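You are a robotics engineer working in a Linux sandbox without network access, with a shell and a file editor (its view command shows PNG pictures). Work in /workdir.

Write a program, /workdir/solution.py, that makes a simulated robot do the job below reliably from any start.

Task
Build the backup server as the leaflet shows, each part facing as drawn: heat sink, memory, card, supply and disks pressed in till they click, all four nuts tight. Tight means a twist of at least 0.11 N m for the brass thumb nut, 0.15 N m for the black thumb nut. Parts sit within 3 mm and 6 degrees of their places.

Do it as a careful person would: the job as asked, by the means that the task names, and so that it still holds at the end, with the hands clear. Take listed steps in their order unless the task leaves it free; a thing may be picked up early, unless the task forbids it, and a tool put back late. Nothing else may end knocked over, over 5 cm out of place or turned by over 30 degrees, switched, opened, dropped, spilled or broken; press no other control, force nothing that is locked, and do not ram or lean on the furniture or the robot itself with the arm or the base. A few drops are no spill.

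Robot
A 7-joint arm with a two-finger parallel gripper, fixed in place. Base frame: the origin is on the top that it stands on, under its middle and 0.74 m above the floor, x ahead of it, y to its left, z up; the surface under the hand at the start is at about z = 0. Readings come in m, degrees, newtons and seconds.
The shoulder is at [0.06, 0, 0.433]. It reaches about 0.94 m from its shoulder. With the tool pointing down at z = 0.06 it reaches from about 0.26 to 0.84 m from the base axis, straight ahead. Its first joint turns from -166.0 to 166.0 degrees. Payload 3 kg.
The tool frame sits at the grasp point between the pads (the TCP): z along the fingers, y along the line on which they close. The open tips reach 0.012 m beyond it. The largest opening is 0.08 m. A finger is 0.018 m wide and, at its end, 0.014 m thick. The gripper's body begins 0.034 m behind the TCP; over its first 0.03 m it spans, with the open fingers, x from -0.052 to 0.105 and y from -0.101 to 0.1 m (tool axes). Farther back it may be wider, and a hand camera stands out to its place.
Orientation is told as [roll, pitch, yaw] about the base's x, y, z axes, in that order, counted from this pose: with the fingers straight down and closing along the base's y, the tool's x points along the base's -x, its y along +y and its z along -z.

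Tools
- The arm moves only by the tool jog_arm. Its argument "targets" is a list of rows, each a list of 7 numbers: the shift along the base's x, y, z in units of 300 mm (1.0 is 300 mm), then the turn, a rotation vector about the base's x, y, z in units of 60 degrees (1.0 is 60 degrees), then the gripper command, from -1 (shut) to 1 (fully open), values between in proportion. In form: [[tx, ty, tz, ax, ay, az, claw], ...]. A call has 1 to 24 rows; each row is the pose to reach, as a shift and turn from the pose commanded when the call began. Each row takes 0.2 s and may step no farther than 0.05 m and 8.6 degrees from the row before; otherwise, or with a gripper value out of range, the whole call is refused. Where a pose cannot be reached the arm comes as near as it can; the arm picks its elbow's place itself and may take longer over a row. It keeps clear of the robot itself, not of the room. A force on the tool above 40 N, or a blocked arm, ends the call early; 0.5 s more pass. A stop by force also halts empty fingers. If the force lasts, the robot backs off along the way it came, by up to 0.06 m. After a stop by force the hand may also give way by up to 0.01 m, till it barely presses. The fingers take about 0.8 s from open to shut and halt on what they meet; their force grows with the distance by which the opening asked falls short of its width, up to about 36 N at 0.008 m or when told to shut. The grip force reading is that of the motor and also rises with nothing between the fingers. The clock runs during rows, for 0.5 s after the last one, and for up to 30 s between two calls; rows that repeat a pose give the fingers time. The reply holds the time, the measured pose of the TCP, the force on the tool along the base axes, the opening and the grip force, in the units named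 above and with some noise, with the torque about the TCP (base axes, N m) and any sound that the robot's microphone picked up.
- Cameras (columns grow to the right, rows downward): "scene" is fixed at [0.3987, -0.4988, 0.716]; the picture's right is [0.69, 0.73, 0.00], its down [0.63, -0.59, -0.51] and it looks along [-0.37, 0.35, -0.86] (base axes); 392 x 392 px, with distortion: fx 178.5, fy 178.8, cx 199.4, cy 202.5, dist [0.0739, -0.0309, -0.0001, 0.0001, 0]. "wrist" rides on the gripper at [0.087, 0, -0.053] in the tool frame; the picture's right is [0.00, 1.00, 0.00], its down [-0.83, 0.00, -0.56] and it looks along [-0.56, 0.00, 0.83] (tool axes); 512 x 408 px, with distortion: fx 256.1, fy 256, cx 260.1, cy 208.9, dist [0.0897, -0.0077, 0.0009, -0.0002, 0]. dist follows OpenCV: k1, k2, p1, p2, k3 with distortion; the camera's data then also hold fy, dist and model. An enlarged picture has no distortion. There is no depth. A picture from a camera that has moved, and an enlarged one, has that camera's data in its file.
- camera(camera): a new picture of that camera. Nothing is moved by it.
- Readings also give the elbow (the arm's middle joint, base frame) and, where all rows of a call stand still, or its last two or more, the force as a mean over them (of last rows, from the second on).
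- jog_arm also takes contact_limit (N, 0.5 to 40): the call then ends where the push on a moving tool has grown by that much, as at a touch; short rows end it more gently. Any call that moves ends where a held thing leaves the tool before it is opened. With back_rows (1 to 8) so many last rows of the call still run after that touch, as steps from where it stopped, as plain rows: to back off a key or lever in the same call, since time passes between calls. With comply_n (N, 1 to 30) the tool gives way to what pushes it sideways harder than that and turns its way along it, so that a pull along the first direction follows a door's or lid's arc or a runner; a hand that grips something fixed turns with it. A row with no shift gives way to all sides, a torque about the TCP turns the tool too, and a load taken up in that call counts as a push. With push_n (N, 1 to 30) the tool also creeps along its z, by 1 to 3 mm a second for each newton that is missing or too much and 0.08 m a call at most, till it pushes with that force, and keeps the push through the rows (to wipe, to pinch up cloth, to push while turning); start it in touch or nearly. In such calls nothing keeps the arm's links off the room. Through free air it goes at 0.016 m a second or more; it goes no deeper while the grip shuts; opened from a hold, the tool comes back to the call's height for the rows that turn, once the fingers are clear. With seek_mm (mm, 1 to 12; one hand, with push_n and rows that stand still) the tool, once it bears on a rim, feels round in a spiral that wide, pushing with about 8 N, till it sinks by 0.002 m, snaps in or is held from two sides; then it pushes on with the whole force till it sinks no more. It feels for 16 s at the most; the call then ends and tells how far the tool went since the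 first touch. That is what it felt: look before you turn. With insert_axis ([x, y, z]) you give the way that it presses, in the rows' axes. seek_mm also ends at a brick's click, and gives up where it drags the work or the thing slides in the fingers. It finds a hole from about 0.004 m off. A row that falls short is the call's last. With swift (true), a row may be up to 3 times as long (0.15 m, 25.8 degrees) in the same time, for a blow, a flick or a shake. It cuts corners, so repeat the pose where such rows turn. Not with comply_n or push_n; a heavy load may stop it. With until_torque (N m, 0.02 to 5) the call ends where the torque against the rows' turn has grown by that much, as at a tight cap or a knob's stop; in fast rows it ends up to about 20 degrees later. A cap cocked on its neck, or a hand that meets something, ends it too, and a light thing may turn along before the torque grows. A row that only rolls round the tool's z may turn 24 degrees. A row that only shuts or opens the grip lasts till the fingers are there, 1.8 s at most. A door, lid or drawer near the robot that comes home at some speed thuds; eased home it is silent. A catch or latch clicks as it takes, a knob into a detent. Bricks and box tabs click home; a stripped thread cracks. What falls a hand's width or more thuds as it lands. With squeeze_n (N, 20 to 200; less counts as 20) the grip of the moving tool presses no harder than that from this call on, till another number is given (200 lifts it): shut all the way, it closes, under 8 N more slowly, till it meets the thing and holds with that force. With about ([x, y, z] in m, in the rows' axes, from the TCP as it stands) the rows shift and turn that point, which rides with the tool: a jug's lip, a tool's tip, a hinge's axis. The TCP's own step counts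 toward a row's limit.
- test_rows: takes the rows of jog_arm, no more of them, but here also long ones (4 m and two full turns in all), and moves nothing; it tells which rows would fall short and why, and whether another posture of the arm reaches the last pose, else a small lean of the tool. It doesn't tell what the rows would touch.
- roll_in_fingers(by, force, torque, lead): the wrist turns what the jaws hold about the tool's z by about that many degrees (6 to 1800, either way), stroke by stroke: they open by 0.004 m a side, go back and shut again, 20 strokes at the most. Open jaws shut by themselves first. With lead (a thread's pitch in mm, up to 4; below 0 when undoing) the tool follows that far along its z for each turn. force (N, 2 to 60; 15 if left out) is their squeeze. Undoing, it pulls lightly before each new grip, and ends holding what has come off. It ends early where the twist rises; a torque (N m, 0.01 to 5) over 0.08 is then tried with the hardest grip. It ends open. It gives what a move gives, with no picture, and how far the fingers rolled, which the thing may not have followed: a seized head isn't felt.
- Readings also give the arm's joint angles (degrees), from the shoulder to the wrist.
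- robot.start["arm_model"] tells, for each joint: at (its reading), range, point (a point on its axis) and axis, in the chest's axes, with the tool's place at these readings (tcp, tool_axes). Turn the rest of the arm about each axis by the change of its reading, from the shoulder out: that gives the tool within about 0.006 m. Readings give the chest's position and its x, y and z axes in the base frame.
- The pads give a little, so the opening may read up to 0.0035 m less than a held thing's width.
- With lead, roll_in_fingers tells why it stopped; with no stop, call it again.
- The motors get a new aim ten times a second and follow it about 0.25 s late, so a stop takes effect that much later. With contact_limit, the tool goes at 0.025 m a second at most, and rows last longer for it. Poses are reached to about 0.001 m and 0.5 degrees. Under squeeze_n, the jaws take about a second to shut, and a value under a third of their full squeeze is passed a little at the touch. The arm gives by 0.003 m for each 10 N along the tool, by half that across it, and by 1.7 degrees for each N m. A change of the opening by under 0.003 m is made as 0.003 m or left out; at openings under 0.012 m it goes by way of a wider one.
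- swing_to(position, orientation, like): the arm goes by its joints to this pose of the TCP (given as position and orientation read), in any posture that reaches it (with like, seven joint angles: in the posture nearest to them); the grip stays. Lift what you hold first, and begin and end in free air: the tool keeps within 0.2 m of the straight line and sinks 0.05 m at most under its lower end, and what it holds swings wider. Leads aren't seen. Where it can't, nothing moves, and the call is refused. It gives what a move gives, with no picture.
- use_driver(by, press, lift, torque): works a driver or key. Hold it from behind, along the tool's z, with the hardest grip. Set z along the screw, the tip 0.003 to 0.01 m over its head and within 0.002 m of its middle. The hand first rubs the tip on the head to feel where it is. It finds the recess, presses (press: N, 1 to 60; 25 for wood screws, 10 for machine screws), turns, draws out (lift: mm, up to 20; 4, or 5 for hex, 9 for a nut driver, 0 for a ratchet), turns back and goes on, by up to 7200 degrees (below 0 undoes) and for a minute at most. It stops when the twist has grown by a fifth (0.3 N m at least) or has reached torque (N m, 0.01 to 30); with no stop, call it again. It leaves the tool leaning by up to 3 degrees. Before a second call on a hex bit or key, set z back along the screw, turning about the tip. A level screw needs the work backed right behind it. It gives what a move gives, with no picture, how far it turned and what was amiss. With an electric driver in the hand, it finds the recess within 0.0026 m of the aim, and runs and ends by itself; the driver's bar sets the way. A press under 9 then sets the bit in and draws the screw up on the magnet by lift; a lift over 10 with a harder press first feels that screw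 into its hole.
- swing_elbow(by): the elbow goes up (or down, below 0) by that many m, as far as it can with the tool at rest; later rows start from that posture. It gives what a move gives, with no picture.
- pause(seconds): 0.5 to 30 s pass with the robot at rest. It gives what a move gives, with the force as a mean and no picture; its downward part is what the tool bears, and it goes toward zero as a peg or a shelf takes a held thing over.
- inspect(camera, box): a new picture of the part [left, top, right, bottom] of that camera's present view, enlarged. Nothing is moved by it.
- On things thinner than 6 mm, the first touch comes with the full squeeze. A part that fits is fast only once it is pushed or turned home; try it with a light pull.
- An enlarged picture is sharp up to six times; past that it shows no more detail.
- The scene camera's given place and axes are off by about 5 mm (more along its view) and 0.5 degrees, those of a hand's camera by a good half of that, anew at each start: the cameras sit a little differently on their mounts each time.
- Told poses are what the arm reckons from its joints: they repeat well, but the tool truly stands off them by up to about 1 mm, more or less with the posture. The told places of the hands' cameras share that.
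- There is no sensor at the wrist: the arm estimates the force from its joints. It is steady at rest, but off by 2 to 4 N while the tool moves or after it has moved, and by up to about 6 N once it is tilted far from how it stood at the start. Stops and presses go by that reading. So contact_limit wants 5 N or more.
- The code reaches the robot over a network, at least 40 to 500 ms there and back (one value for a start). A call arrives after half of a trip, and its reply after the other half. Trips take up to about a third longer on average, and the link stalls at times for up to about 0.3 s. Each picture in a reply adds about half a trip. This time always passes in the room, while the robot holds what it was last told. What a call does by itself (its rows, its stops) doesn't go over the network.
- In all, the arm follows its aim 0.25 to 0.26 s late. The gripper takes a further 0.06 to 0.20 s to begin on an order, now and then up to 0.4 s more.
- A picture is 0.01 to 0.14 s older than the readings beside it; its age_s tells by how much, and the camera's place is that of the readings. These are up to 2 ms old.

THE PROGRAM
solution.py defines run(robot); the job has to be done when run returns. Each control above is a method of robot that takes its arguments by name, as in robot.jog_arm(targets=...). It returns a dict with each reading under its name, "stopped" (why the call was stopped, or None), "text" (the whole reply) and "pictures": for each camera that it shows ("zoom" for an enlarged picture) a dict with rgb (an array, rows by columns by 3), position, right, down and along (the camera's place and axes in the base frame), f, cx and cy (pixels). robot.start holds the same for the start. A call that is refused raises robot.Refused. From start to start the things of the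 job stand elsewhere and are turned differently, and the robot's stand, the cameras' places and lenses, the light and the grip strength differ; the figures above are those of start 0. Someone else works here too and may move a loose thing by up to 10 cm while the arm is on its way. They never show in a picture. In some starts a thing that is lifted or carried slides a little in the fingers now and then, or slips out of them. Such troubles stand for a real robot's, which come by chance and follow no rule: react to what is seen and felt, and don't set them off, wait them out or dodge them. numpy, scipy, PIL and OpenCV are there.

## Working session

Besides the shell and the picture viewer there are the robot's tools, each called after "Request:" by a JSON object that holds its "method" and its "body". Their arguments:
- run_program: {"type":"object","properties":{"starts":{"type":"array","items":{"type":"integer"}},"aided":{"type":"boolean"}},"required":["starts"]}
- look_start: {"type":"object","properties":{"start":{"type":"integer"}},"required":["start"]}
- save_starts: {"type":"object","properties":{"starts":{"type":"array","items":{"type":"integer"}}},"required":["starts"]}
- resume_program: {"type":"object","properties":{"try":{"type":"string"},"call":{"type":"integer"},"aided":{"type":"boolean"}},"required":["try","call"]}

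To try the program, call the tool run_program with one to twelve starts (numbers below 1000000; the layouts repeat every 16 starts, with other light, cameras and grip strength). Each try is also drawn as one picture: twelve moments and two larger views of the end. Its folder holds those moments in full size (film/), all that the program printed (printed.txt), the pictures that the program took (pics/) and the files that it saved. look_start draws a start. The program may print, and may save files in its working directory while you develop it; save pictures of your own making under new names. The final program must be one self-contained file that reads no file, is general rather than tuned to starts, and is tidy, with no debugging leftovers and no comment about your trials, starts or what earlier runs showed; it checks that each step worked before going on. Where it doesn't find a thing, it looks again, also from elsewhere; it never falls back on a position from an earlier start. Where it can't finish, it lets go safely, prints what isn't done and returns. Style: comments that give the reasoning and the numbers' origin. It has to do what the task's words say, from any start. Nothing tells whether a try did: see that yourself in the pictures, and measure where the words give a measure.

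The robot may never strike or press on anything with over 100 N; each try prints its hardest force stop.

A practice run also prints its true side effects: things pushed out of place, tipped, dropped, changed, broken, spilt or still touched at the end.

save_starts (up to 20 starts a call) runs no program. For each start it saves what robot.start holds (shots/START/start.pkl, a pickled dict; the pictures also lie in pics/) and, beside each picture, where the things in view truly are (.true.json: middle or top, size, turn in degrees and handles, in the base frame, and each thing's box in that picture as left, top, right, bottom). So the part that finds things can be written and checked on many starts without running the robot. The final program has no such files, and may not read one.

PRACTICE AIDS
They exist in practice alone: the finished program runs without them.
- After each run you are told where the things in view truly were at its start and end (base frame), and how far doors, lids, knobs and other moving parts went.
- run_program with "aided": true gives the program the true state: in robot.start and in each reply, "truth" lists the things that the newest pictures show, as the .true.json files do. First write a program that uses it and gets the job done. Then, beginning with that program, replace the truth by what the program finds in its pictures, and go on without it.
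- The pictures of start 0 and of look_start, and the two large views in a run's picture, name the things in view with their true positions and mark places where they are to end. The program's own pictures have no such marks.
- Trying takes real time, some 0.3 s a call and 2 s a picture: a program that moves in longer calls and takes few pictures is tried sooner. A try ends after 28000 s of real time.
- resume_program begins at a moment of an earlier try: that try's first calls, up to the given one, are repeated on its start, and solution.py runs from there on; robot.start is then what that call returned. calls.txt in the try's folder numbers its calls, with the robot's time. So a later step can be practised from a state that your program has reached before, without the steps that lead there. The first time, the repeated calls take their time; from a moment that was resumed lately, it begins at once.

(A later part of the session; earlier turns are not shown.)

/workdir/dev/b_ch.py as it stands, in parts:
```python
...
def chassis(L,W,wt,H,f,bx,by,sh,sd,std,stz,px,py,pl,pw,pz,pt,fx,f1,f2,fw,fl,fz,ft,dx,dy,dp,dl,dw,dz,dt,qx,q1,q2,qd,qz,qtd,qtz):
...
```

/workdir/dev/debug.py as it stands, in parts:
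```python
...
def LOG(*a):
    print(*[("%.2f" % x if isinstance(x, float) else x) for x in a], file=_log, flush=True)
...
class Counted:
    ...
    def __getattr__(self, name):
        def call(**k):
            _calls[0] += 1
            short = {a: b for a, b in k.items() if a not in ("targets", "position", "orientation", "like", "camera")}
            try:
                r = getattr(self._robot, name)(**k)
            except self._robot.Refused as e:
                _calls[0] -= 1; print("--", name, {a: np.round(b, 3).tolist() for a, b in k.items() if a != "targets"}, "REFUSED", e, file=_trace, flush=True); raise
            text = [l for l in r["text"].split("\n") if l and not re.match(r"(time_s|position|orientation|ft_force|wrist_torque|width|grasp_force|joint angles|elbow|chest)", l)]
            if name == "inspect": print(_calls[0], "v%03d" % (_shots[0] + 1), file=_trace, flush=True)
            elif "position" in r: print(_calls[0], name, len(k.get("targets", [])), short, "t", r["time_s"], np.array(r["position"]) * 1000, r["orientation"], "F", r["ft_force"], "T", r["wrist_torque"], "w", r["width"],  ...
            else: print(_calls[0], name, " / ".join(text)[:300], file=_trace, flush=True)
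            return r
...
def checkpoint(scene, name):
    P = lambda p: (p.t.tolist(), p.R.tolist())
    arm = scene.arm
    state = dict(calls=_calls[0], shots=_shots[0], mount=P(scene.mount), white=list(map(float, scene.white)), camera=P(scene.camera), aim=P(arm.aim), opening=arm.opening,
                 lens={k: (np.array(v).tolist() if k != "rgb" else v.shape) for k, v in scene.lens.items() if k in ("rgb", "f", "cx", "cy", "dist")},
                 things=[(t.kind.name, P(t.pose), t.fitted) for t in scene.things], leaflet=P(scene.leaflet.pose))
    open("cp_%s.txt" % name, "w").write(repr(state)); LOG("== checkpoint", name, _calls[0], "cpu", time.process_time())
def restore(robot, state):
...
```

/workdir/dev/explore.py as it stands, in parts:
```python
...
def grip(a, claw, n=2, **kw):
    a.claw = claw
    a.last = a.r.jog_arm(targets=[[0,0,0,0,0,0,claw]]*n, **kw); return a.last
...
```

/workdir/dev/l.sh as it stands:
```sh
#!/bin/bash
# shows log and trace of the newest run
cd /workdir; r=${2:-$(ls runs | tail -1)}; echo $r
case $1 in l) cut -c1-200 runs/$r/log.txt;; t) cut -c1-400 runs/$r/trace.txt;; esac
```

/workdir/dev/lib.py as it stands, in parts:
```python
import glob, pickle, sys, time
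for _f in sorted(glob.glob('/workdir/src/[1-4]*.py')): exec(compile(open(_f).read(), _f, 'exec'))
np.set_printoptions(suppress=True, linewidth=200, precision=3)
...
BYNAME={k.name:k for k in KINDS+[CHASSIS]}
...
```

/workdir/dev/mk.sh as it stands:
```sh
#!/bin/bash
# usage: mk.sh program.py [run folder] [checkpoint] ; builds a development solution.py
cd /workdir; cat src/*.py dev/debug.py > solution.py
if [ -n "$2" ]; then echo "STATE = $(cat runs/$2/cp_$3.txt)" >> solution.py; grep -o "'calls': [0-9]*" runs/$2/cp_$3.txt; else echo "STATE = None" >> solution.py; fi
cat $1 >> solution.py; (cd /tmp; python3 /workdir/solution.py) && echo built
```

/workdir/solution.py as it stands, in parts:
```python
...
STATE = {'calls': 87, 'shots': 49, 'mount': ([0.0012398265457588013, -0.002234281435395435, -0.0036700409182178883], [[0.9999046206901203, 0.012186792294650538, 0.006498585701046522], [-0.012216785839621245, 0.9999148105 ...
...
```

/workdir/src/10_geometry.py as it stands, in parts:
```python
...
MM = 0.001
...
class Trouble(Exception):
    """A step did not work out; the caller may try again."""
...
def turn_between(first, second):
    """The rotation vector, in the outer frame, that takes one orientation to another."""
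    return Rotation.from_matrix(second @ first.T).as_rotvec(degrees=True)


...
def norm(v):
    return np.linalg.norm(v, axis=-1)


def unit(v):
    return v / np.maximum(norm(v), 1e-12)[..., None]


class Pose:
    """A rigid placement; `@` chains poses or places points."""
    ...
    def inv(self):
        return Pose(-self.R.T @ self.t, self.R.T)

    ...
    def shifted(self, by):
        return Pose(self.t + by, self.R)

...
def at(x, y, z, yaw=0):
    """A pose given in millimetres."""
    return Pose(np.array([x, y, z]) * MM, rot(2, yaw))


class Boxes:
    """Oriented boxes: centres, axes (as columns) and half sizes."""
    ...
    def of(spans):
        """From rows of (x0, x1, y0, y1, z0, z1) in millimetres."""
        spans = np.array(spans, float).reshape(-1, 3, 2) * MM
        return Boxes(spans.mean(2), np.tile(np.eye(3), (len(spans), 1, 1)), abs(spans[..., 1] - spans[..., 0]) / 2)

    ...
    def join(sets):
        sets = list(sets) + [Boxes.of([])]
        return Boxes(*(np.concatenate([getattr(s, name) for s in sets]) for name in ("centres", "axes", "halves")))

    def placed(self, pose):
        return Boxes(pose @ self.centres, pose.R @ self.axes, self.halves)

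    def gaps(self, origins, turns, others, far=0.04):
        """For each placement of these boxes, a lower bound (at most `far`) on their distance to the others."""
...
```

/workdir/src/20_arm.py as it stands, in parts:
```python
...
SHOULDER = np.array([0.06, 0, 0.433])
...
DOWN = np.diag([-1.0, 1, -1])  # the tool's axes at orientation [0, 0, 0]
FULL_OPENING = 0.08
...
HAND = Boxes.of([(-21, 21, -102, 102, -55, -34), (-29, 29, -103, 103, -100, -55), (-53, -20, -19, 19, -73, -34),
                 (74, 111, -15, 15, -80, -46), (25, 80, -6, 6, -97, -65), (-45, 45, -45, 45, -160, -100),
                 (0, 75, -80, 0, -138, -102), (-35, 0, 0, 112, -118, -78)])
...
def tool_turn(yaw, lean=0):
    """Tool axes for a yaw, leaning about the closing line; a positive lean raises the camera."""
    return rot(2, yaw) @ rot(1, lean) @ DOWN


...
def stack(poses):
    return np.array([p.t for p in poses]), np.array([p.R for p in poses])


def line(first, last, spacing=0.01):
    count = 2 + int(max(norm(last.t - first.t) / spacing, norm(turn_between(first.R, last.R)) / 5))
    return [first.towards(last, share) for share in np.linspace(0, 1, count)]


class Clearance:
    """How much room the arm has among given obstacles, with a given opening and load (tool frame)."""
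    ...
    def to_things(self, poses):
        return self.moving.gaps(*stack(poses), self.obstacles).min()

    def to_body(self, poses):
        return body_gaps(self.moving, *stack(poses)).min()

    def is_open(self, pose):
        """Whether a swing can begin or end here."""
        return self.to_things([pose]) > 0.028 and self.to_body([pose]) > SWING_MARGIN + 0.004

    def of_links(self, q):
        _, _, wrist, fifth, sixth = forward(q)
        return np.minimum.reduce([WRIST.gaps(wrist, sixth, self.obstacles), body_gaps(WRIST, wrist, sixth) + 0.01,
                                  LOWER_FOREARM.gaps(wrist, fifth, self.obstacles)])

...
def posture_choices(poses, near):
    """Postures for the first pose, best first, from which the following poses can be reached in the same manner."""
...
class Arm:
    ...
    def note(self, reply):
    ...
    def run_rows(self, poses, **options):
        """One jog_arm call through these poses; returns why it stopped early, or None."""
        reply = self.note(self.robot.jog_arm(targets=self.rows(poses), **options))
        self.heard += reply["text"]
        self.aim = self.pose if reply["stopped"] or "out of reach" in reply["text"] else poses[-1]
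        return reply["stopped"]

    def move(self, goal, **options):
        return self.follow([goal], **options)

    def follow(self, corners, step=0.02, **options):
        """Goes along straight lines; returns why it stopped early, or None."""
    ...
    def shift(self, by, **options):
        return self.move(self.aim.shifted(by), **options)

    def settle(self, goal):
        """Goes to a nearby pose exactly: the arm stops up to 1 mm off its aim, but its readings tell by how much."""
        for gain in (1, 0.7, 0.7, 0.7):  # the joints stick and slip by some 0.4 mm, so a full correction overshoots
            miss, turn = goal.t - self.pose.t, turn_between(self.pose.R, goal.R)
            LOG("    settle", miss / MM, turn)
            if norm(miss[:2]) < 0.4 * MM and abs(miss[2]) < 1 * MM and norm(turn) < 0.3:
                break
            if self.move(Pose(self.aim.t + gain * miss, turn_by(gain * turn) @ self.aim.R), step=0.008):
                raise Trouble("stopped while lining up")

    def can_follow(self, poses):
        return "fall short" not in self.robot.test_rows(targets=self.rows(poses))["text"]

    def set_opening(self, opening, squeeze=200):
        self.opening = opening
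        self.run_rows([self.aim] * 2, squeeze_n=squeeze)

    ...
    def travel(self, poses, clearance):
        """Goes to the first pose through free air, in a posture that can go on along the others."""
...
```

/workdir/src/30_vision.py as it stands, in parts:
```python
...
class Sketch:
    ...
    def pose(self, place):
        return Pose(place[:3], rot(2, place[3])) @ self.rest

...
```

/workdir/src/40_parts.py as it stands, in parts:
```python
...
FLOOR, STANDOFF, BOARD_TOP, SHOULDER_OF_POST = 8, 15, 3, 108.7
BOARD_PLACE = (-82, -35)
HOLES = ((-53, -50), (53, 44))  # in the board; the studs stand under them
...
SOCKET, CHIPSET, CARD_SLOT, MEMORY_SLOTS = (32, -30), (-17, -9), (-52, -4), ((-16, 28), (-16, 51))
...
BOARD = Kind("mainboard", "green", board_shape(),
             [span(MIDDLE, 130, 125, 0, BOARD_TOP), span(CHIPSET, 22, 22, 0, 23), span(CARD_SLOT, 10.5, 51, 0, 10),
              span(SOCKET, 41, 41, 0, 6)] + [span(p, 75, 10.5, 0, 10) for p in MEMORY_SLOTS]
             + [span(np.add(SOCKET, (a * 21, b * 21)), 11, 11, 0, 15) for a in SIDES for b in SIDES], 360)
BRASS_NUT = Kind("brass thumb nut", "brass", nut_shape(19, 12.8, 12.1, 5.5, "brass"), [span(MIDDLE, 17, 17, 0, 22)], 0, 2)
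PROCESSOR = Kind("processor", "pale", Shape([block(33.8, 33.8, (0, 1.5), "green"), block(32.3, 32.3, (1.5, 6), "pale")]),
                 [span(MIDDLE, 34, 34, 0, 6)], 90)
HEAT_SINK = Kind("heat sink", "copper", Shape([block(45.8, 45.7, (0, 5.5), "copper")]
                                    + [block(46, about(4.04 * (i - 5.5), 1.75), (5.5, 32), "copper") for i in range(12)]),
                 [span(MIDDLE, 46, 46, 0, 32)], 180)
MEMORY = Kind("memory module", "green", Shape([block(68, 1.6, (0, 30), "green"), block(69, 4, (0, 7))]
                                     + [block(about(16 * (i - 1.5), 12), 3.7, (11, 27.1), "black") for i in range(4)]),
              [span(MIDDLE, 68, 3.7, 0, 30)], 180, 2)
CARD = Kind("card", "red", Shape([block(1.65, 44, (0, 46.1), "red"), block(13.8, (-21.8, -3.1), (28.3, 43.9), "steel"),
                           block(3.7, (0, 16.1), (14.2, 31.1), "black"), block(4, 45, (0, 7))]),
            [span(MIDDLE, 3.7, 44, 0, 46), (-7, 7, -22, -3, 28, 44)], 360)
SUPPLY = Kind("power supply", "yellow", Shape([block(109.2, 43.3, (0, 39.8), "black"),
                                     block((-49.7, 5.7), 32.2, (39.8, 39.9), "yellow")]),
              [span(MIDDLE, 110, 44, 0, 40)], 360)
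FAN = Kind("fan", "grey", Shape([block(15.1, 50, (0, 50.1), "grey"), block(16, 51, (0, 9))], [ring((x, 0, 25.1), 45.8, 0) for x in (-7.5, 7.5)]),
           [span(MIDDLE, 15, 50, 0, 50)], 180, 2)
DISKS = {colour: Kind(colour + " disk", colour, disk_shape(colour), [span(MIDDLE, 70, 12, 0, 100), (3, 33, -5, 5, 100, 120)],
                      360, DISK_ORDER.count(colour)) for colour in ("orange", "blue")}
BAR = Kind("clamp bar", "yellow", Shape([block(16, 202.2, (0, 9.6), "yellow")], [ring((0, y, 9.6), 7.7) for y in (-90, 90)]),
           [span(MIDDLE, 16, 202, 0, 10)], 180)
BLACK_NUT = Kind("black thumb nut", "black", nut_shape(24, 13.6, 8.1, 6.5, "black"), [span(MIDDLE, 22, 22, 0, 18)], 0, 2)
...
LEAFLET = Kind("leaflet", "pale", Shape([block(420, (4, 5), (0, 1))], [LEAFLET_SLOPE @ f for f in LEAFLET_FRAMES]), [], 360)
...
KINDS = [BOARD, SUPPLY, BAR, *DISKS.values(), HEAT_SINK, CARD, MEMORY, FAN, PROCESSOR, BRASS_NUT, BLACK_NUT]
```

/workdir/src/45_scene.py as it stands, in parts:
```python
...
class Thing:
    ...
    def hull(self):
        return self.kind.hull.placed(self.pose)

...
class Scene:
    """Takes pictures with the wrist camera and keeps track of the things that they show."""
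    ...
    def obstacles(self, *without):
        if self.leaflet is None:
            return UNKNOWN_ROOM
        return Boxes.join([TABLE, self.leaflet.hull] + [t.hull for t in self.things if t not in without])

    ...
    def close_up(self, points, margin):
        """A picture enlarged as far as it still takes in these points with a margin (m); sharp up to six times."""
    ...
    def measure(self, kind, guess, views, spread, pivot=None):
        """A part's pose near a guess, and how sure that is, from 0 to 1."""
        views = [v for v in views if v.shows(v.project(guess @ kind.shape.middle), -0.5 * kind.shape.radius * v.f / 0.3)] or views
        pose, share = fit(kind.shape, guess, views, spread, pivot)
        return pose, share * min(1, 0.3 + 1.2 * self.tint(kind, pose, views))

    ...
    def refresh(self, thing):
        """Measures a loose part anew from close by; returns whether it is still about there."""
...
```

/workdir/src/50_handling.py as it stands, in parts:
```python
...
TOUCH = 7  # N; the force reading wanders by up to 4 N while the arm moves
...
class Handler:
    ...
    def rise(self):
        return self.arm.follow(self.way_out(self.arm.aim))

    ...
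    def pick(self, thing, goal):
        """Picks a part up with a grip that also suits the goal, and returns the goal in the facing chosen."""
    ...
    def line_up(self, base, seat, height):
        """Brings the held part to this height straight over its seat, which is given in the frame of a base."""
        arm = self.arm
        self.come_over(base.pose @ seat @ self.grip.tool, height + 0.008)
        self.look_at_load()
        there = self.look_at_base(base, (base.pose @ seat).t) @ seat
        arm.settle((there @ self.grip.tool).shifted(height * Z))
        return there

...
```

```bash
cd /workdir && python3 - <<'EOF'
p='src/20_arm.py'; s=open(p).read()
a=s.index('    def settle('); b=s.index('    def can_follow(')
s=s[:a]+'''    def settle(self, goal, point=0 * Z):
        """Goes to a nearby pose, with a point of the tool's frame right on its place.

        The joints stick and slip, so the arm stops up to 1 mm off its aim; but its readings tell by how much.
        """
        aim = goal
        for gain in (0.8, 0.6, 0.6, 0.5, 0.5, 0.4):
            if self.move(aim, step=0.008):
                raise Trouble("stopped while lining up")
            miss = goal @ point - self.pose @ point
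            LOG("    settle", miss / MM, turn_between(self.pose.R, goal.R))
            if norm(miss[:2]) < 0.5 * MM and abs(miss[2]) < 1 * MM:
                break
            aim = aim.shifted(gain * miss)

'''+s[b:]
open(p,'w').write(s)
p='src/50_handling.py'; s=open(p).read()
s=s.replace("arm.settle((there @ self.grip.tool).shifted(height * Z))","arm.settle((there @ self.grip.tool).shifted(height * Z), self.grip.tool.inv.t)")
open(p,'w').write(s)
EOF
cat > dev/p2.py <<'EOF'
def run(robot):
    robot=Counted(robot); scene=restore(robot,STATE); arm=scene.arm; h=Handler(scene)
    nut=next(t for t in scene.things if t.kind is BRASS_NUT)
    seat=at(*np.add(BOARD_PLACE,HOLES[1]),STANDOFF+BOARD_TOP)
    for by in (1800,240):
        arm.note(robot.roll_in_fingers(by=by,lead=1.0,torque=0.15)); arm.aim=arm.pose
    arm.opening=0.028; h.rise()
    nut.pose=(scene.chassis.pose@seat); nut.fitted=True
    scene.refresh(nut); checkpoint(scene,'nut1')
    nut=next(t for t in scene.things if t.kind is BRASS_NUT and not t.fitted)
    seat=at(*np.add(BOARD_PLACE,HOLES[0]),STANDOFF+BOARD_TOP)
    place=h.pick(nut,scene.chassis.pose@seat)
    there=h.line_up(scene.chassis,scene.chassis.pose.inv@place,0.016)
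    off=lambda: ((arm.pose@h.grip.tool.inv).t-there.t)/MM
    LOG(arm.shift(-0.016*Z,contact_limit=TOUCH,step=0.002), off())
    checkpoint(scene,'on')
    for by in (720,1800):
        arm.note(robot.roll_in_fingers(by=by,lead=1.0,torque=0.15)); arm.aim=arm.pose; LOG(off())
    arm.opening=0.028; h.held=None; h.rise(); nut.pose=there; nut.fitted=True; scene.refresh(nut)
    checkpoint(scene,'nut2')
EOF
dev/mk.sh dev/p2.py 019_start3 x
```

```text
'calls': 115
built
```

Request:
{"method": "resume_program", "body": {"try": "019_start3", "call": 115}}

```text
start 3: the program crashed; ended at 272 s after 4 calls; force stops 0; side effects: none; picture: runs/020_start3/film.png
truly, at the start (base frame, m): server chassis middle [0.298, -0.046, 0.065], turned -90.0 degrees; mainboard middle [0.353, 0.343, 0.02], turned -89.0 degrees; processor middle [0.197, 0.369, 0.019], turned -89.0 degrees; cooling fan middle [0.275, -0.255, 0.033], turned -90.0 degrees; cooling fan middle [0.275, -0.31, 0.033], turned -90.0 degrees; clamp bar middle [0.325, -0.468, 0.013], turned -90.0 degrees; brass thumb nut middle [0.195, 0.234, 0.019], turned -89.0 degrees; brass thumb nut middle [0.197, 0.184, 0.019], turned -89.0 degrees; heat sink middle [0.199, 0.299, 0.024], turned -89.0 degrees; memory module middle [0.401, 0.204, 0.023], turned -89.0 degrees; memory module middle [0.351, 0.203, 0.023], turned -89.0 degrees; network card middle [0.286, 0.201, 0.031], turned -89.0 degrees; power supply middle [0.187, -0.298, 0.028], turned -90.0 degrees; hard disk middle [0.391, -0.275, 0.068], turned -90.0 degrees; hard disk middle [0.345, -0.275, 0.068], turned -90.0 degrees; hard disk middle [0.437, -0.275, 0.068], turned -90.0 degrees
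truly, at the end (base frame, m): server chassis middle [0.297, -0.046, 0.065], turned -90.0 degrees; mainboard middle [0.263, 0.035, 0.027], turned -90.0 degrees; processor middle [0.197, 0.369, 0.019], turned -89.0 degrees; cooling fan middle [0.275, -0.255, 0.033], turned -90.0 degrees; cooling fan middle [0.275, -0.31, 0.033], turned -90.0 degrees; clamp bar middle [0.325, -0.468, 0.013], turned -90.0 degrees; brass thumb nut middle [0.308, -0.017, 0.029], turned -101.0 degrees; brass thumb nut middle [0.197, 0.184, 0.019], turned -89.0 degrees; heat sink middle [0.199, 0.299, 0.024], turned -89.0 degrees; memory module middle [0.351, 0.203, 0.023], turned -89.0 degrees; network card middle [0.286, 0.201, 0.031], turned -89.0 degrees; power supply middle [0.187, -0.298, 0.028], turned -90.0 degrees; hard disk middle [0.391, -0.275, 0.068], turned -90.0 degrees; hard disk middle [0.345, -0.275, 0.068], turned -90.0 degrees; hard disk middle [0.437, -0.275, 0.068], turned -90.0 degrees; hard disk middle [0.437, -0.38, 0.068], turned -90.0 degrees
Traceback (most recent call last):
  File "solution.py", line 1481, in run
    place=h.pick(nut,scene.chassis.pose@seat)
  File "solution.py", line 1360, in pick
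    raise Trouble("no grip suits the " + kind.name)
<run_path>.Trouble: no grip suits the brass thumb nut
```

```bash
cd /workdir && dev/l.sh l; dev/l.sh t | grep -A1 -B1 roll_in
```

```text
020_start3
  refresh v055 [0.8] [306.61 -17.56  19.14] -89.22 0.22
== checkpoint nut1 119 cpu 0.62
choose brass thumb nut []
020_start3
116 roll_in_fingers 0 {'by': 1800, 'lead': 1.0, 'torque': 0.15} t 247.8 [308.3 -18.   43.5] [-0.5, 0.8, -50.7] F [0.0, 1.9, 0.2] T [-0.19, -0.02, 0.02] w 0.0278 0.2  | mean force: [0.05, 1.65, -0.23] / fingers rolled: 1010.0 / strokes: 7
117 roll_in_fingers 0 {'by': 240, 'lead': 1.0, 'torque': 0.15} t 270.1 [308.2 -17.5  43.4] [0.2, 0.5, 42.1] F [-1.3, 1.2, 0.1] T [-0.24, -0.22, -0.04] w 0.0278 0.0  | mean force: [-1.22, 1.34, 0.15] / fingers rolled: 64.0 / strokes: 3 / stopped: the twist at the wrist rose to the torque asked for
118 jog_arm 7 {} t 272.1 [307.9 -17.2 133.4] [0.2, 0.4, 42.0] F [0.7, 1.2, -1.5] T [-0.08, -0.03, -0.1] w 0.0278 0.2  | mean force: [0.84, 1.48, -0.91] / roll: [100.0, -230.0]
```

```bash
cd /workdir && sed -i "s#/workdir/src/\[1-4\]\*.py#/workdir/src/*.py#" dev/lib.py && cat >> dev/lib.py <<'EOF'
class FakeArm:
    q=np.array([0,20,0,130,0,30,0.]); opening=0.03; width=0.03; aim=pose=Pose([.4,0,.3],DOWN); random=np.random.default_rng(0)
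def load_state(run,name):
    st=eval(open(f'/workdir/runs/{run}/cp_{name}.txt').read()); s=Scene.__new__(Scene); s.arm=FakeArm(); s.things=[]; s.sketches={}
    for n,p,f in st['things']: s.things.append(Thing(BYNAME[n],Pose(*p))); s.things[-1].fitted=f
    s.chassis=s.things[0]; s.leaflet=Thing(LEAFLET,Pose(*st['leaflet'])); s.camera=Pose(*st['camera']); s.mount=Pose(*st['mount']); s.white=np.array(st['white'])
    return s
EOF
cat > /tmp/t.py <<'EOF'
exec(open('/workdir/dev/lib.py').read())
s=load_state('020_start3','nut1'); seat=s.chassis.pose@at(*np.add(BOARD_PLACE,HOLES[0]),18)
cl=Clearance(s.obstacles(),0.028)
for yaw in range(120,260,15):
    t=Pose(seat.t+0.023*Z,tool_turn(yaw)); a=t.shifted(.08*Z); c,r=posture_choices([t,a],s.arm.q)
    print(yaw,round(cl.to_things(line(t,a)),4),round(cl.to_body(line(t,a)),4),r.max() if len(r) else None,cl.of_links(c).max() if len(c) else None)
EOF
python3 /tmp/t.py
```

```text
120 0.0033 -0.033 9.369737496984332 0.04
135 0.0043 -0.0234 9.369737496984332 0.04
150 0.007 -0.0121 9.535913410497084 0.04
165 0.007 0.0074 9.535913410497084 0.04
180 0.007 0.0106 9.535913410497084 0.04
195 0.007 0.0074 9.535913410497084 0.04
210 0.0066 -0.012 9.535913410497084 0.04
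225 0.0033 -0.0234 9.535913410497084 0.04
240 0.0033 -0.033 9.535913410497084 0.04
255 0.0033 -0.033 9.535913410497084 0.04
```

```bash
cd /workdir && cat > src/50_handling.py <<'EOF'
# ---------------------------------------------------------------------------------------------------------------------
# Handling: picking a part up and bringing it to its place
# ---------------------------------------------------------------------------------------------------------------------

# Where each part is gripped: a point in its frame (mm), the closing line's yaw (0 is along y) and its width there (mm).
# The tips reach 6 mm past the point, which keeps them clear of the rims and neighbours at the part's place.
DISK_HOLDS = [((18, 0, 108), 90, 29.4), ((0, 0, 88), 90, 69.7)]
HOLDS = {BOARD: [((*CHIPSET, 12), 0, 22), ((*CHIPSET, 22.5), 90, 22)],
         BRASS_NUT: [((0, 0, 17), 0, 17.5)],
         PROCESSOR: [((0, 0, 7.8), yaw, 33.8) for yaw in (0, 90)],
         HEAT_SINK: [((0, 0, 23), yaw, 46) for yaw in (0, 90)],
         MEMORY: [((0, 0, 21), 90, 68)],
         CARD: [((0, -12, 36), 90, 13.8), ((0, 0, 35), 0, 44)],
         SUPPLY: [((0, 0, 27), 0, 43.3)],
         FAN: [((0, 0, 40), 90, 15), ((0, 0, 39), 0, 50)],
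         DISKS["blue"]: DISK_HOLDS, DISKS["orange"]: DISK_HOLDS,
         BAR: [((0, 0, 8), 90, 16)],
         BLACK_NUT: [((0, 0, 16), 0, 22.5)]}
PAD_POINT = 6 * MM  # beyond the TCP
PLAY, RELEASE = 9 * MM, 5 * MM  # the fingers open this much wider than the part, to take it and to let it go
TOUCH = 7  # N; the force reading wanders by up to 4 N while the arm moves
CARRY_FLOOR = Boxes.of([(-1000, 1000, -1000, 1000, -100, 50)])  # room for a low thing that someone has moved


class Grip:
    def __init__(self, tool, width, cost=0.0):
        self.tool, self.width, self.cost = tool, width, cost  # `tool` is the tool's pose in the part's frame

    def opening(self, play):
        return min(self.width + play, FULL_OPENING)


def grips(kind):
    """All grips on a kind of part, the straight and deep ones first."""
    found = []
    for rank, (point, yaw, width) in enumerate(HOLDS[kind]):
        for turn, lean, back in itertools.product(range(0, 360, 180 if kind.period else 15), range(-132, 133, 11), (0, 3)):
            tool = Pose(np.array(point) * MM, tool_turn(yaw + turn, lean)) @ Pose(-(PAD_POINT + back * MM) * Z)
            found.append(Grip(tool, width * MM, 0.2 * rank + 0.15 * back + 0.8 * bool(lean) + abs(lean) / 60))
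    room = HAND.gaps(*stack([grip.tool for grip in found]), kind.hull)
    return sorted((grip for grip, gap in zip(found, room) if gap > 0.002), key=lambda grip: grip.cost)


def alike(kind, pose):
    """All poses in which a part looks as it does in this one."""
    return [pose @ at(0, 0, 0, yaw) for yaw in range(0, 360, kind.period or 15)]


class Handler:
    def __init__(self, scene):
        self.scene, self.arm = scene, scene.arm
        self.held = self.grip = None
        self.grips = {kind: grips(kind) for kind in KINDS}

    def ease(self, tool, clearance):
        """How comfortably the tool gets to a pose and away again: up to 2, and below 0 where it cannot."""
        if tool.R[2, 2] > -0.35 or clearance.to_things([tool]) < 0.001:
            return -1
        above, back = tool.shifted(0.08 * Z), tool @ Pose(-0.05 * Z)
        way = line(tool, above) + line(tool, back)
        gap = min(clearance.to_things(way), 0.5 * clearance.to_body(way) + 0.001)
        if gap < 0.001:
            return -1
        choices, room = posture_choices([tool, above], self.arm.q)
        if len(choices):
            room = room[clearance.of_links(choices) > 0.012]
        return min(gap / 0.006, 1) + min(room.max() / 10, 1) if len(room) and room.max() > 2 else -1

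    def choose(self, thing, goals):
        """The best grip with the best of the goals for it, or None if no grip suits both the part and a goal."""
        obstacles, known = self.scene.obstacles(thing), {}

        def ease(tool, opening):
            key = tuple(np.round(np.r_[tool.t * 10, tool.R.ravel(), opening * 10], 2) + 0)
            if key not in known:
                known[key] = self.ease(tool, Clearance(obstacles, opening))
            return known[key]

        best, choice = -math.inf, None
        for grip in self.grips[thing.kind]:
            if 6 - grip.cost < best:
                break
            tool = thing.pose @ grip.tool
            here = ease(tool, grip.opening(PLAY))
            for goal in goals if here > 0 and here + 4 - grip.cost > best else []:
                there = ease(goal @ grip.tool, grip.opening(RELEASE))
                turn = norm(turn_between(self.arm.aim.R, tool.R)) + norm(turn_between(thing.pose.R, goal.R))
                score = here + 2 * there - turn / 900 - grip.cost
                if there > 0 and score > best:
                    best, choice = score, (grip, goal)
        if choice:
            LOG("choose", thing.kind.name, best, "cost", choice[0].cost, "width", choice[0].width / MM, len(known))
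        return choice

    def travelling(self):
        return Clearance(Boxes.join([self.scene.obstacles(self.held), CARRY_FLOOR]), self.arm.opening, self.load())

    def way_out(self, tool):
        """The shortest way, straight up and then away from the robot, to where a swing can begin or end."""
        clearance, outward = self.travelling(), unit((tool.t - SHOULDER) * [1, 1, 0])
        for up, out in sorted(itertools.product(np.arange(0, 0.22, 0.01), np.arange(0, 0.07, 0.01)), key=sum):
            above = tool.shifted(up * Z)
            if clearance.is_open(above.shifted(out * outward)) and clearance.to_things([above]) > 0.02:
                return above, above.shifted(out * outward)
        raise Trouble("no open air above " + np.array2string(tool.t, precision=3))

    def rise(self):
        return self.arm.follow(self.way_out(self.arm.aim))

    def come_over(self, hover, tool):
        """Travels to high above a pose and sinks to it, in a posture that can go on to the tool's next pose."""
        above, outside = self.way_out(hover)
        self.arm.travel(line(outside, above, 0.04) + line(above, hover, 0.04)[1:] + line(hover, tool, 0.04)[1:], self.travelling())
        if self.arm.follow([above, hover]):
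            raise Trouble("stopped on the way down")

    def load(self):
        return self.held and self.held.kind.hull.placed(self.grip.tool.inv)

    def pick(self, thing, goals):
        """Picks a part up with a grip that also suits one of the goals, and returns that goal."""
        arm, scene, kind = self.arm, self.scene, thing.kind
        for _ in range(3):
            choice = self.choose(thing, goals)
            if not choice:
                raise Trouble("no grip suits the " + kind.name)
            grip, goal = choice
            arm.set_opening(grip.opening(PLAY))
            planned = thing.pose @ grip.tool
            self.come_over(planned @ Pose(-0.05 * Z), planned)
            if not scene.refresh(thing):
                self.rise()
                raise Trouble("the " + kind.name + " is gone")
            tool = thing.pose @ grip.tool
            LOG("pick", kind.name, "off plan", (tool.t - planned.t) / MM, turn_between(planned.R, tool.R))
            if norm(tool.t - planned.t) < 0.008 and norm(turn_between(planned.R, tool.R)) < 8:
                break
            self.rise()
        arm.settle(tool @ Pose(-0.02 * Z))
        if arm.shift(tool.t - arm.pose.t, contact_limit=TOUCH):
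            raise Trouble("the fingers met something beside the " + kind.name)
        arm.set_opening(0)
        LOG("  gripped", arm.width / MM, (arm.pose.t - tool.t) / MM)
        if not -0.004 < arm.width - grip.width < 0.002:
            raise Trouble("the fingers did not close on the " + kind.name)
        self.held, self.grip = thing, Grip(thing.pose.inv @ arm.pose, grip.width)
        arm.shift(0.025 * Z, step=0.006)
        self.rise()
        return goal

    def held_pose(self):
        return self.arm.pose @ self.grip.tool.inv

    def look_at_load(self):
        """Measures how the part sits in the fingers now."""
        thing = self.held
        thing.pose = self.held_pose()
        view = self.scene.close_up(thing.pose @ thing.kind.shape.corners, 0.012)
        pose, sureness = self.scene.measure(thing.kind, thing.pose, [view], (1, 1, 1, 1, 1, 1.5), self.grip.tool.t)
        LOG("  load", view.name, sureness, (thing.pose.inv @ pose).t / MM, turn_between(np.eye(3), (thing.pose.inv @ pose).R))
        thing.pose = pose
        self.grip = Grip(pose.inv @ self.arm.pose, self.grip.width)

    def look_at_base(self, base, point):
        """Measures the chassis or the board around a point."""
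        view = self.scene.close_up(point[None], 0.045 + (self.held.kind.shape.radius if self.held else 0))
        pose, sureness = self.scene.measure(base.kind, base.pose, [view], (1.5, 1.5, 0.7, 0.2, 0.2, 0.5), base.pose.inv @ point)
        LOG("  base", view.name, sureness, (pose @ (base.pose.inv @ point) - point) / MM, turn_between(base.pose.R, pose.R))
        return pose

    def line_up(self, base, seat, height):
        """Brings the held part to this height straight over its seat, which is given in the frame of a base."""
        tool = base.pose @ seat @ self.grip.tool
        self.come_over(tool.shifted((height + 0.008) * Z), tool)
        self.look_at_load()
        there = self.look_at_base(base, (base.pose @ seat).t) @ seat
        self.arm.settle((there @ self.grip.tool).shifted(height * Z), self.grip.tool.inv.t)
        return there

    def release(self):
        self.held.pose = self.held_pose()
        self.arm.set_opening(self.grip.opening(RELEASE))
        self.held = None
EOF
cat > dev/p2.py <<'EOF'
def run(robot):
    robot=Counted(robot); scene=restore(robot,STATE); arm=scene.arm; h=Handler(scene)
    nut=next(t for t in scene.things if t.kind is BRASS_NUT and not t.fitted)
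    seat=at(*np.add(BOARD_PLACE,HOLES[0]),STANDOFF+BOARD_TOP)
    place=h.pick(nut,alike(BRASS_NUT,scene.chassis.pose@seat))
    there=h.line_up(scene.chassis,scene.chassis.pose.inv@place,0.016)
    off=lambda: (h.held_pose().t-there.t)/MM
    LOG(arm.shift(-0.016*Z,contact_limit=TOUCH,step=0.002), off())
    h.release(); h.rise(); arm.set_opening(0.028)
    tool=Pose(there.t+0.027*Z,tool_turn(180))
    h.come_over(tool.shifted(0.04*Z),tool); scene.refresh(nut); tool=Pose(nut.pose.t*[1,1,0]+tool.t*Z,tool.R)
    arm.settle(tool.shifted(0.015*Z)); arm.shift(-0.015*Z,contact_limit=TOUCH)
    checkpoint(scene,'on')
    for by in (2400,2400,2400,2400):
        r=arm.note(robot.roll_in_fingers(by=min(by,1800),lead=0.8,torque=0.15)); arm.aim=arm.pose; LOG(off())
        if r['stopped']: break
    arm.opening=0.028; h.held=None; h.rise(); nut.pose=there; nut.fitted=True; scene.refresh(nut)
    checkpoint(scene,'nut2')
EOF
dev/mk.sh dev/p2.py 020_start3 nut1
```

```text
'calls': 119
built
```

Request:
{"method": "resume_program", "body": {"try": "020_start3", "call": 119}}

```text
start 3: the program ran to its end; ended at 315 s after 34 calls; force stops 0; side effects: none; picture: runs/021_start3/film.png
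truly, at the start (base frame, m): server chassis middle [0.298, -0.046, 0.065], turned -90.0 degrees; mainboard middle [0.353, 0.343, 0.02], turned -89.0 degrees; processor middle [0.197, 0.369, 0.019], turned -89.0 degrees; cooling fan middle [0.275, -0.255, 0.033], turned -90.0 degrees; cooling fan middle [0.275, -0.31, 0.033], turned -90.0 degrees; clamp bar middle [0.325, -0.468, 0.013], turned -90.0 degrees; brass thumb nut middle [0.195, 0.234, 0.019], turned -89.0 degrees; brass thumb nut middle [0.197, 0.184, 0.019], turned -89.0 degrees; heat sink middle [0.199, 0.299, 0.024], turned -89.0 degrees; memory module middle [0.401, 0.204, 0.023], turned -89.0 degrees; memory module middle [0.351, 0.203, 0.023], turned -89.0 degrees; network card middle [0.286, 0.201, 0.031], turned -89.0 degrees; power supply middle [0.187, -0.298, 0.028], turned -90.0 degrees; hard disk middle [0.391, -0.275, 0.068], turned -90.0 degrees; hard disk middle [0.345, -0.275, 0.068], turned -90.0 degrees; hard disk middle [0.437, -0.275, 0.068], turned -90.0 degrees
truly, at the end (base frame, m): server chassis middle [0.298, -0.046, 0.065], turned -90.0 degrees; mainboard middle [0.264, 0.036, 0.027], turned -90.0 degrees; processor middle [0.197, 0.369, 0.019], turned -89.0 degrees; cooling fan middle [0.275, -0.255, 0.033], turned -90.0 degrees; cooling fan middle [0.275, -0.31, 0.033], turned -90.0 degrees; clamp bar middle [0.325, -0.468, 0.013], turned -90.0 degrees; brass thumb nut middle [0.308, -0.017, 0.029], turned -101.0 degrees; brass thumb nut middle [0.213, 0.088, 0.034], turned -103.0 degrees; heat sink middle [0.199, 0.299, 0.024], turned -89.0 degrees; memory module middle [0.401, 0.204, 0.023], turned -89.0 degrees; memory module middle [0.351, 0.203, 0.023], turned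 -89.0 degrees; network card middle [0.286, 0.201, 0.031], turned -89.0 degrees; power supply middle [0.187, -0.298, 0.028], turned -90.0 degrees; hard disk middle [0.391, -0.275, 0.068], turned -90.0 degrees; hard disk middle [0.345, -0.275, 0.068], turned -90.0 degrees; hard disk middle [0.437, -0.275, 0.068], turned -90.0 degrees
```

```bash
cd /workdir && dev/l.sh l; dev/l.sh t | grep -A1 -B1 roll_in
```

```text
021_start3
choose brass thumb nut 4.23 cost 1.62 width 17.50 504
  refresh v056 [0.74] [197.07 183.27   8.5 ] 0.56 0.33
  flat 0.73 [196.98 183.2    8.44] 0.57 0.03
pick brass thumb nut off plan [ 0.44 -0.41 -3.06] [-0.24 -0.36  0.  ]
    settle [ 0.3  -0.63 -0.47] [-0.12  0.15 -0.05]
    settle [-0.5   0.27  0.43] [-0.12  0.15 -0.05]
    settle [-0.6   0.17  0.43] [-0.12  0.15 -0.05]
    settle [ 0.5   0.17 -0.57] [-0.12  0.15 -0.05]
    settle [ 0.6   0.27 -0.57] [-0.12  0.15 -0.05]
    settle [ 0.2  -0.53  0.63] [-0.12  0.15 -0.05]
  gripped 16.40 [-0.04 -0.75  0.82]
  load v057 0.82 [-0.27 -1.09  0.05] [ 1.58 -0.4   0.28]
  base v058 0.25 [ 1.7  -1.38 -0.05] [0.06 0.32 0.19]
    settle [ 0.07 -0.2  -0.36] [0.24 0.06 0.16]
stopped in row 8: the force on the tool changed by as much as was asked; the commanded pose now lies on the row's line, as far along as the tool got [-0.05  0.04  5.16]
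  refresh v059 [0.73] [214.15  87.66  23.43] -13.97 0.27
    settle [ 0.35 -0.34 -0.03] [ 0.1 -0.1 -0. ]
== checkpoint on 150 cpu 2.83
[7.09 0.75 1.99]
  refresh v060 [0.77] [214.1   87.74  23.7 ] -13.76 0.25
== checkpoint nut2 153 cpu 2.97
150 jog_arm 2 {'contact_limit': 7} t 310.9 [213.9  88.   45.5] [0.1, -0.1, 180.0] F [0.0, 0.2, 0.8] T [-0.08, -0.07, -0.03] w 0.0284 0.1  | roll: [20.0, -30.0]
151 roll_in_fingers 0 {'by': 1800, 'lead': 0.8, 'torque': 0.15} t 313.6 [213.9  88.5  45.5] [0.1, -0.1, 180.0] F [-0.1, -0.1, 0.7] T [-0.04, -0.08, 0.0] w 0.017 20.2  | mean force: [-0.04, 0.05, 0.82] / fingers rolled: 0.0 / strokes: 0 / stopped: the wrist has no room to roll
152 jog_arm 5 {} t 315.2 [214.4  88.2 104.7] [0.1, -0.1, 180.0] F [1.0, 0.8, -0.6] T [-0.06, 0.1, -0.03] w 0.028 0.1  | mean force: [0.52, 0.81, -0.44] / roll: [20.0, -70.0]
```

```bash
cd /workdir && cat > dev/p2.py <<'EOF'
def run(robot):
    robot=Counted(robot); scene=restore(robot,STATE); arm=scene.arm; h=Handler(scene)
    mid=arm.aim; total=0
    def P(a,dz): return mid.shifted(-dz*Z)@at(0,0,0,a)
    lo,hi=-20,20
    for i in range(70):
        dz=total/360*0.0008
        arm.opening=0.024; back=[arm.aim]+[P(a,dz) for a in (0,lo,lo)]
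        rows=arm.rows(back); arm.opening=0; rows+=arm.rows([P(lo,dz)])
        arm.note(robot.jog_arm(targets=rows,squeeze_n=20)); arm.aim=P(lo,dz)
        t0=arm.reply['wrist_torque'][2]; y0=arm.pose
        st=arm.run_rows([P(a,dz+0.0005) for a in np.linspace(lo,hi,5)[1:]],until_torque=0.15)
        d=-turn_between(y0.R,arm.pose.R)[2]; total+=d
        LOG(i,round(total),d,t0,arm.reply['wrist_torque'][2],arm.force,arm.width/MM,arm.reply['grasp_force'],arm.pose.t/MM,st)
        if st: break
    checkpoint(scene,'t')
    for k in range(2):
        dz=total/360*0.0008
        arm.set_opening(0.024); arm.move(P(lo,dz)); arm.set_opening(0,200); y0=arm.pose
        for a in range(lo+4,hi+1,4):
            arm.run_rows([P(a,dz)]*3); LOG(a,-turn_between(y0.R,arm.pose.R)[2],arm.reply['wrist_torque'],arm.width/MM,arm.reply['text'][-60:].replace('\n','/'))
    arm.set_opening(0.028); h.rise()
EOF
dev/mk.sh dev/p2.py 021_start3 on
```

```text
'calls': 150
built
```

Request:
{"method": "resume_program", "body": {"try": "021_start3", "call": 150}}

```text
start 3: the program ran to its end; ended at 372 s after 40 calls; force stops 0; side effects: none; picture: runs/022_start3/film.png
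truly, at the start (base frame, m): server chassis middle [0.298, -0.046, 0.065], turned -90.0 degrees; mainboard middle [0.353, 0.343, 0.02], turned -89.0 degrees; processor middle [0.197, 0.369, 0.019], turned -89.0 degrees; cooling fan middle [0.275, -0.255, 0.033], turned -90.0 degrees; cooling fan middle [0.275, -0.31, 0.033], turned -90.0 degrees; clamp bar middle [0.325, -0.468, 0.013], turned -90.0 degrees; brass thumb nut middle [0.195, 0.234, 0.019], turned -89.0 degrees; brass thumb nut middle [0.197, 0.184, 0.019], turned -89.0 degrees; heat sink middle [0.199, 0.299, 0.024], turned -89.0 degrees; memory module middle [0.401, 0.204, 0.023], turned -89.0 degrees; memory module middle [0.351, 0.203, 0.023], turned -89.0 degrees; network card middle [0.286, 0.201, 0.031], turned -89.0 degrees; power supply middle [0.187, -0.298, 0.028], turned -90.0 degrees; hard disk middle [0.391, -0.275, 0.068], turned -90.0 degrees; hard disk middle [0.345, -0.275, 0.068], turned -90.0 degrees; hard disk middle [0.437, -0.275, 0.068], turned -90.0 degrees
truly, at the end (base frame, m): server chassis middle [0.298, -0.047, 0.065], turned -90.0 degrees; mainboard middle [0.263, 0.035, 0.027], turned -90.0 degrees; processor middle [0.197, 0.369, 0.019], turned -89.0 degrees; cooling fan middle [0.275, -0.255, 0.033], turned -90.0 degrees; cooling fan middle [0.275, -0.31, 0.033], turned -90.0 degrees; clamp bar middle [0.325, -0.468, 0.013], turned -90.0 degrees; brass thumb nut middle [0.308, -0.018, 0.029], turned -101.0 degrees; brass thumb nut middle [0.213, 0.088, 0.033], turned -47.0 degrees; heat sink middle [0.199, 0.299, 0.024], turned -89.0 degrees; memory module middle [0.401, 0.204, 0.023], turned -89.0 degrees; memory module middle [0.351, 0.203, 0.023], turned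 -89.0 degrees; network card middle [0.286, 0.201, 0.031], turned -89.0 degrees; power supply middle [0.187, -0.298, 0.028], turned -90.0 degrees; hard disk middle [0.391, -0.275, 0.068], turned -90.0 degrees; hard disk middle [0.345, -0.275, 0.068], turned -90.0 degrees; hard disk middle [0.437, -0.275, 0.068], turned -90.0 degrees
```

```bash
cd /workdir && dev/l.sh l | awk 'NR<5 || NR>45 || NR%8==0'; dev/l.sh t | head -4; dev/l.sh t | grep -i "sound\|heard\|crack"
```

```text
022_start3
0 40 40.00 -0.06 0.06 [-3.7  2.7  4. ] 17.40 20.30 [213.7  88.3  45.1] None
1 80 39.90 -0.08 0.04 [ 1.8 -1.   2.1] 17.40 20.10 [213.8  88.3  44.9] None
2 120 40.40 -0.11 -0.01 [-0.7 -0.7  0.3] 17.40 19.80 [213.8  88.1  44.8] None
== checkpoint t 162 cpu 0.50
12 31.70 [0.01, 0.08, -0.13] 17.00 st axes: [[1.0, 0.0, 0.0], [0.0, 1.0, 0.0], [0.0, 0.0, 1.0]]
4 24.00 [-0.15, 0.12, -0.21] 16.80 st axes: [[1.0, 0.0, 0.0], [0.0, 1.0, 0.0], [0.0, 0.0, 1.0]]
022_start3
151 jog_arm 5 {'squeeze_n': 20} t 313.6 [213.8  88.3  45.2] [0.1, -0.2, -160.0] F [-3.3, 3.2, -0.7] T [-0.19, -0.14, -0.06] w 0.0174 20.0  | mean force: [-1.37, 1.87, -0.31] / roll: [40.0, -10.0]
152 jog_arm 4 {'until_torque': 0.15} t 315.1 [213.7  88.3  45.1] [0.0, -0.2, 160.0] F [-3.7, 2.7, 4.0] T [0.0, -0.22, 0.06] w 0.0174 20.3  | roll: [0.0, -50.0]
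153 jog_arm 5 {'squeeze_n': 20} t 318.1 [213.8  88.3  45. ] [0.0, -0.3, -160.1] F [0.5, 0.1, -0.2] T [0.02, 0.07, -0.08] w 0.0174 20.0  | mean force: [0.01, 0.79, 0.22] / roll: [40.0, -10.0]
```

```bash
cd /workdir && dev/l.sh l | cut -c1-170 | sed 's/st axes.*//' ; dev/l.sh t | sed -n 11,12p
```

```text
022_start3
0 40 40.00 -0.06 0.06 [-3.7  2.7  4. ] 17.40 20.30 [213.7  88.3  45.1] None
1 80 39.90 -0.08 0.04 [ 1.8 -1.   2.1] 17.40 20.10 [213.8  88.3  44.9] None
2 120 40.40 -0.11 -0.01 [-0.7 -0.7  0.3] 17.40 19.80 [213.8  88.1  44.8] None
3 160 40.10 -0.05 -0.09 [0. 0. 1.] 17.20 20.00 [213.9  87.9  44.6] None
4 201 40.20 -0.06 -0.19 [-1.   1.1 -0.7] 17.00 19.70 [214.   87.8  44.5] None
5 225 24.60 -0.12 -0.03 [-1.2  2.6  1.2] 16.80 20.40 [213.8  87.9  44.5] stopped in row 4: the torque grew by the amount asked; the commanded pose is now the measured one
== checkpoint t 162 cpu 0.50
-16 4.00 [-0.03, -0.05, -0.07] 17.00 
-12 7.90 [-0.26, -0.04, -0.12] 17.00 
-8 11.80 [-0.12, -0.01, -0.07] 17.00 
-4 15.80 [-0.24, -0.14, -0.16] 17.00 
0 19.80 [-0.15, 0.06, -0.18] 17.00 
4 23.80 [-0.07, 0.0, -0.14] 17.00 
8 27.90 [-0.02, -0.05, -0.1] 17.00 
12 31.70 [0.01, 0.08, -0.13] 17.00 
16 35.70 [-0.11, -0.01, 0.0] 17.00 
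20 39.70 [-0.1, -0.06, 0.0] 17.00 
-16 3.60 [-0.06, 0.03, -0.11] 16.80 
-12 8.00 [-0.05, -0.05, -0.11] 16.80 
-8 11.70 [-0.09, -0.16, -0.08] 16.80 
-4 15.80 [-0.06, 0.01, -0.15] 16.80 
0 19.60 [-0.3, 0.14, -0.2] 16.80 
4 24.00 [-0.15, 0.12, -0.21] 16.80 
8 27.80 [-0.08, -0.07, -0.29] 16.80 
12 31.80 [-0.09, -0.04, -0.29] 16.80 
16 35.90 [-0.14, -0.04, -0.19] 16.80 
20 39.70 [-0.28, -0.09, -0.19] 16.80 
160 jog_arm 4 {'until_torque': 0.15} t 332.7 [214.   87.8  44.5] [0.0, 0.1, 160.0] F [-1.0, 1.1, -0.7] T [-0.16, -0.18, -0.19] w 0.017 19.7  | roll: [0.0, -40.0]
161 jog_arm 5 {'squeeze_n': 20} t 334.9 [213.9  87.8  44.6] [-0.1, 0.0, -159.9] F [0.9, 0.4, 0.8] T [0.06, 0.01, -0.12] w 0.0168 20.4  | mean force: [0.62, 0.41, 0.62] / roll: [40.0, -10.0]
```

```bash
cd /workdir && cat > dev/p2.py <<'EOF'
def run(robot):
    robot=Counted(robot); scene=restore(robot,STATE); arm=scene.arm; h=Handler(scene)
    nut=next(t for t in scene.things if t.kind is BRASS_NUT and t.fitted)
    arm.set_opening(0.028); h.rise()
    tool=Pose(nut.pose.t+0.023*Z,tool_turn(180))
    h.come_over(tool.shifted(0.04*Z),tool); scene.refresh(nut); tool=Pose(nut.pose.t*[1,1,0]+tool.t*Z,tool.R)
    arm.settle(tool.shifted(0.015*Z)); arm.shift(-0.015*Z,contact_limit=TOUCH)
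    mid=arm.aim
    def P(a): return mid@at(0,0,0,a)
    for sq in (0,0,20,20,20,30,30,200,200,200):
        arm.set_opening(0.028); arm.move(P(-30))
        if sq: arm.set_opening(0,sq)
        T=[arm.reply['wrist_torque'][2]]
        for a in range(-24,31,6):
            arm.run_rows([P(a)]); T.append(arm.reply['wrist_torque'][2])
        LOG(sq,np.array(T),np.mean(T[3:]),arm.width/MM,arm.reply['grasp_force'])
    arm.set_opening(0.028); h.rise()
EOF
dev/mk.sh dev/p2.py 021_start3 on
```

```text
'calls': 150
built
```

Request:
{"method": "resume_program", "body": {"try": "021_start3", "call": 150, "aided": true}}

```text
start 3: the program ran to its end; ended at 457 s after 141 calls; force stops 0; side effects: none; picture: runs/023_start3/film.png
truly, at the start (base frame, m): server chassis middle [0.298, -0.046, 0.065], turned -90.0 degrees; mainboard middle [0.353, 0.343, 0.02], turned -89.0 degrees; processor middle [0.197, 0.369, 0.019], turned -89.0 degrees; cooling fan middle [0.275, -0.255, 0.033], turned -90.0 degrees; cooling fan middle [0.275, -0.31, 0.033], turned -90.0 degrees; clamp bar middle [0.325, -0.468, 0.013], turned -90.0 degrees; brass thumb nut middle [0.195, 0.234, 0.019], turned -89.0 degrees; brass thumb nut middle [0.197, 0.184, 0.019], turned -89.0 degrees; heat sink middle [0.199, 0.299, 0.024], turned -89.0 degrees; memory module middle [0.401, 0.204, 0.023], turned -89.0 degrees; memory module middle [0.351, 0.203, 0.023], turned -89.0 degrees; network card middle [0.286, 0.201, 0.031], turned -89.0 degrees; power supply middle [0.187, -0.298, 0.028], turned -90.0 degrees; hard disk middle [0.391, -0.275, 0.068], turned -90.0 degrees; hard disk middle [0.345, -0.275, 0.068], turned -90.0 degrees; hard disk middle [0.437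, -0.275, 0.068], turned -90.0 degrees
truly, at the end (base frame, m): server chassis middle [0.298, -0.047, 0.065], turned -90.0 degrees; mainboard middle [0.264, 0.035, 0.027], turned -90.0 degrees; processor middle [0.197, 0.369, 0.019], turned -89.0 degrees; cooling fan middle [0.275, -0.255, 0.033], turned -90.0 degrees; cooling fan middle [0.275, -0.31, 0.033], turned -90.0 degrees; clamp bar middle [0.325, -0.468, 0.013], turned -90.0 degrees; brass thumb nut middle [0.308, -0.018, 0.029], turned -121.0 degrees; brass thumb nut middle [0.214, 0.088, 0.034], turned -102.0 degrees; heat sink middle [0.199, 0.299, 0.024], turned -89.0 degrees; network card middle [0.286, 0.201, 0.031], turned -89.0 degrees; power supply middle [0.187, -0.298, 0.028], turned -90.0 degrees; hard disk middle [0.391, -0.275, 0.068], turned -90.0 degrees; hard disk middle [0.345, -0.275, 0.068], turned -90.0 degrees; hard disk middle [0.437, -0.275, 0.068], turned -90.0 degrees; hard disk middle [0.437, -0.38, 0.068], turned -90.0 degrees; hard disk middle [0.391, -0.38, 0.068], turned -90.0 degrees
```

```bash
cd /workdir && dev/l.sh l | tail -11; dev/l.sh t | sed 's/.*|//' | sed 's/mean force: [^/]*//; s/roll: .*\]//' | sort | uniq -c | sort -rn | head
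```

```text
    settle [ 0.39 -0.28  0.34] [0.1 0.1 0. ]
0 [-0.01  0.02  0.06  0.06 -0.11 -0.13 -0.01 -0.01 -0.11 -0.01 -0.1 ] -0.05 28.40 0.10
0 [-0.16 -0.16 -0.16 -0.08 -0.12 -0.07 -0.14 -0.16 -0.12 -0.2  -0.15] -0.13 28.40 0.00
20 [-0.08 -0.04 -0.07 -0.01  0.15  0.09  0.04  0.03 -0.08 -0.09  0.03] 0.02 16.80 18.30
20 [-0.16 -0.2  -0.21 -0.21 -0.07 -0.04 -0.02 -0.03  0.04 -0.1   0.01] -0.05 16.80 18.40
20 [-0.02 -0.05 -0.08 -0.14 -0.05 -0.01 -0.06 -0.03 -0.07  0.02  0.05] -0.04 16.80 18.60
30 [-0.06 -0.01 -0.04 -0.07  0.02  0.12  0.07 -0.12 -0.03 -0.03  0.04] 0.00 16.80 22.70
30 [-0.02 -0.03  0.05 -0.03  0.01 -0.03  0.02 -0.09 -0.12 -0.09 -0.17] -0.06 16.80 23.60
200 [ 0.03  0.17  0.12  0.01 -0.11  0.03  0.19  0.18  0.08  0.13 -0.03] 0.06 17.00 41.60
200 [-0.15  0.13  0.24 -0.01  0.06 -0.09 -0.13  0.16  0.24  0.04  0.01] 0.04 17.00 41.90
200 [-0.1   0.04  0.41  0.25  0.08  0.   -0.06  0.07  0.3   0.18  0.07] 0.11 17.00 42.40
    117  
     22  / 
      1 156 v060
      1 154 test_rows every row is in reach
      1 023_start3
```

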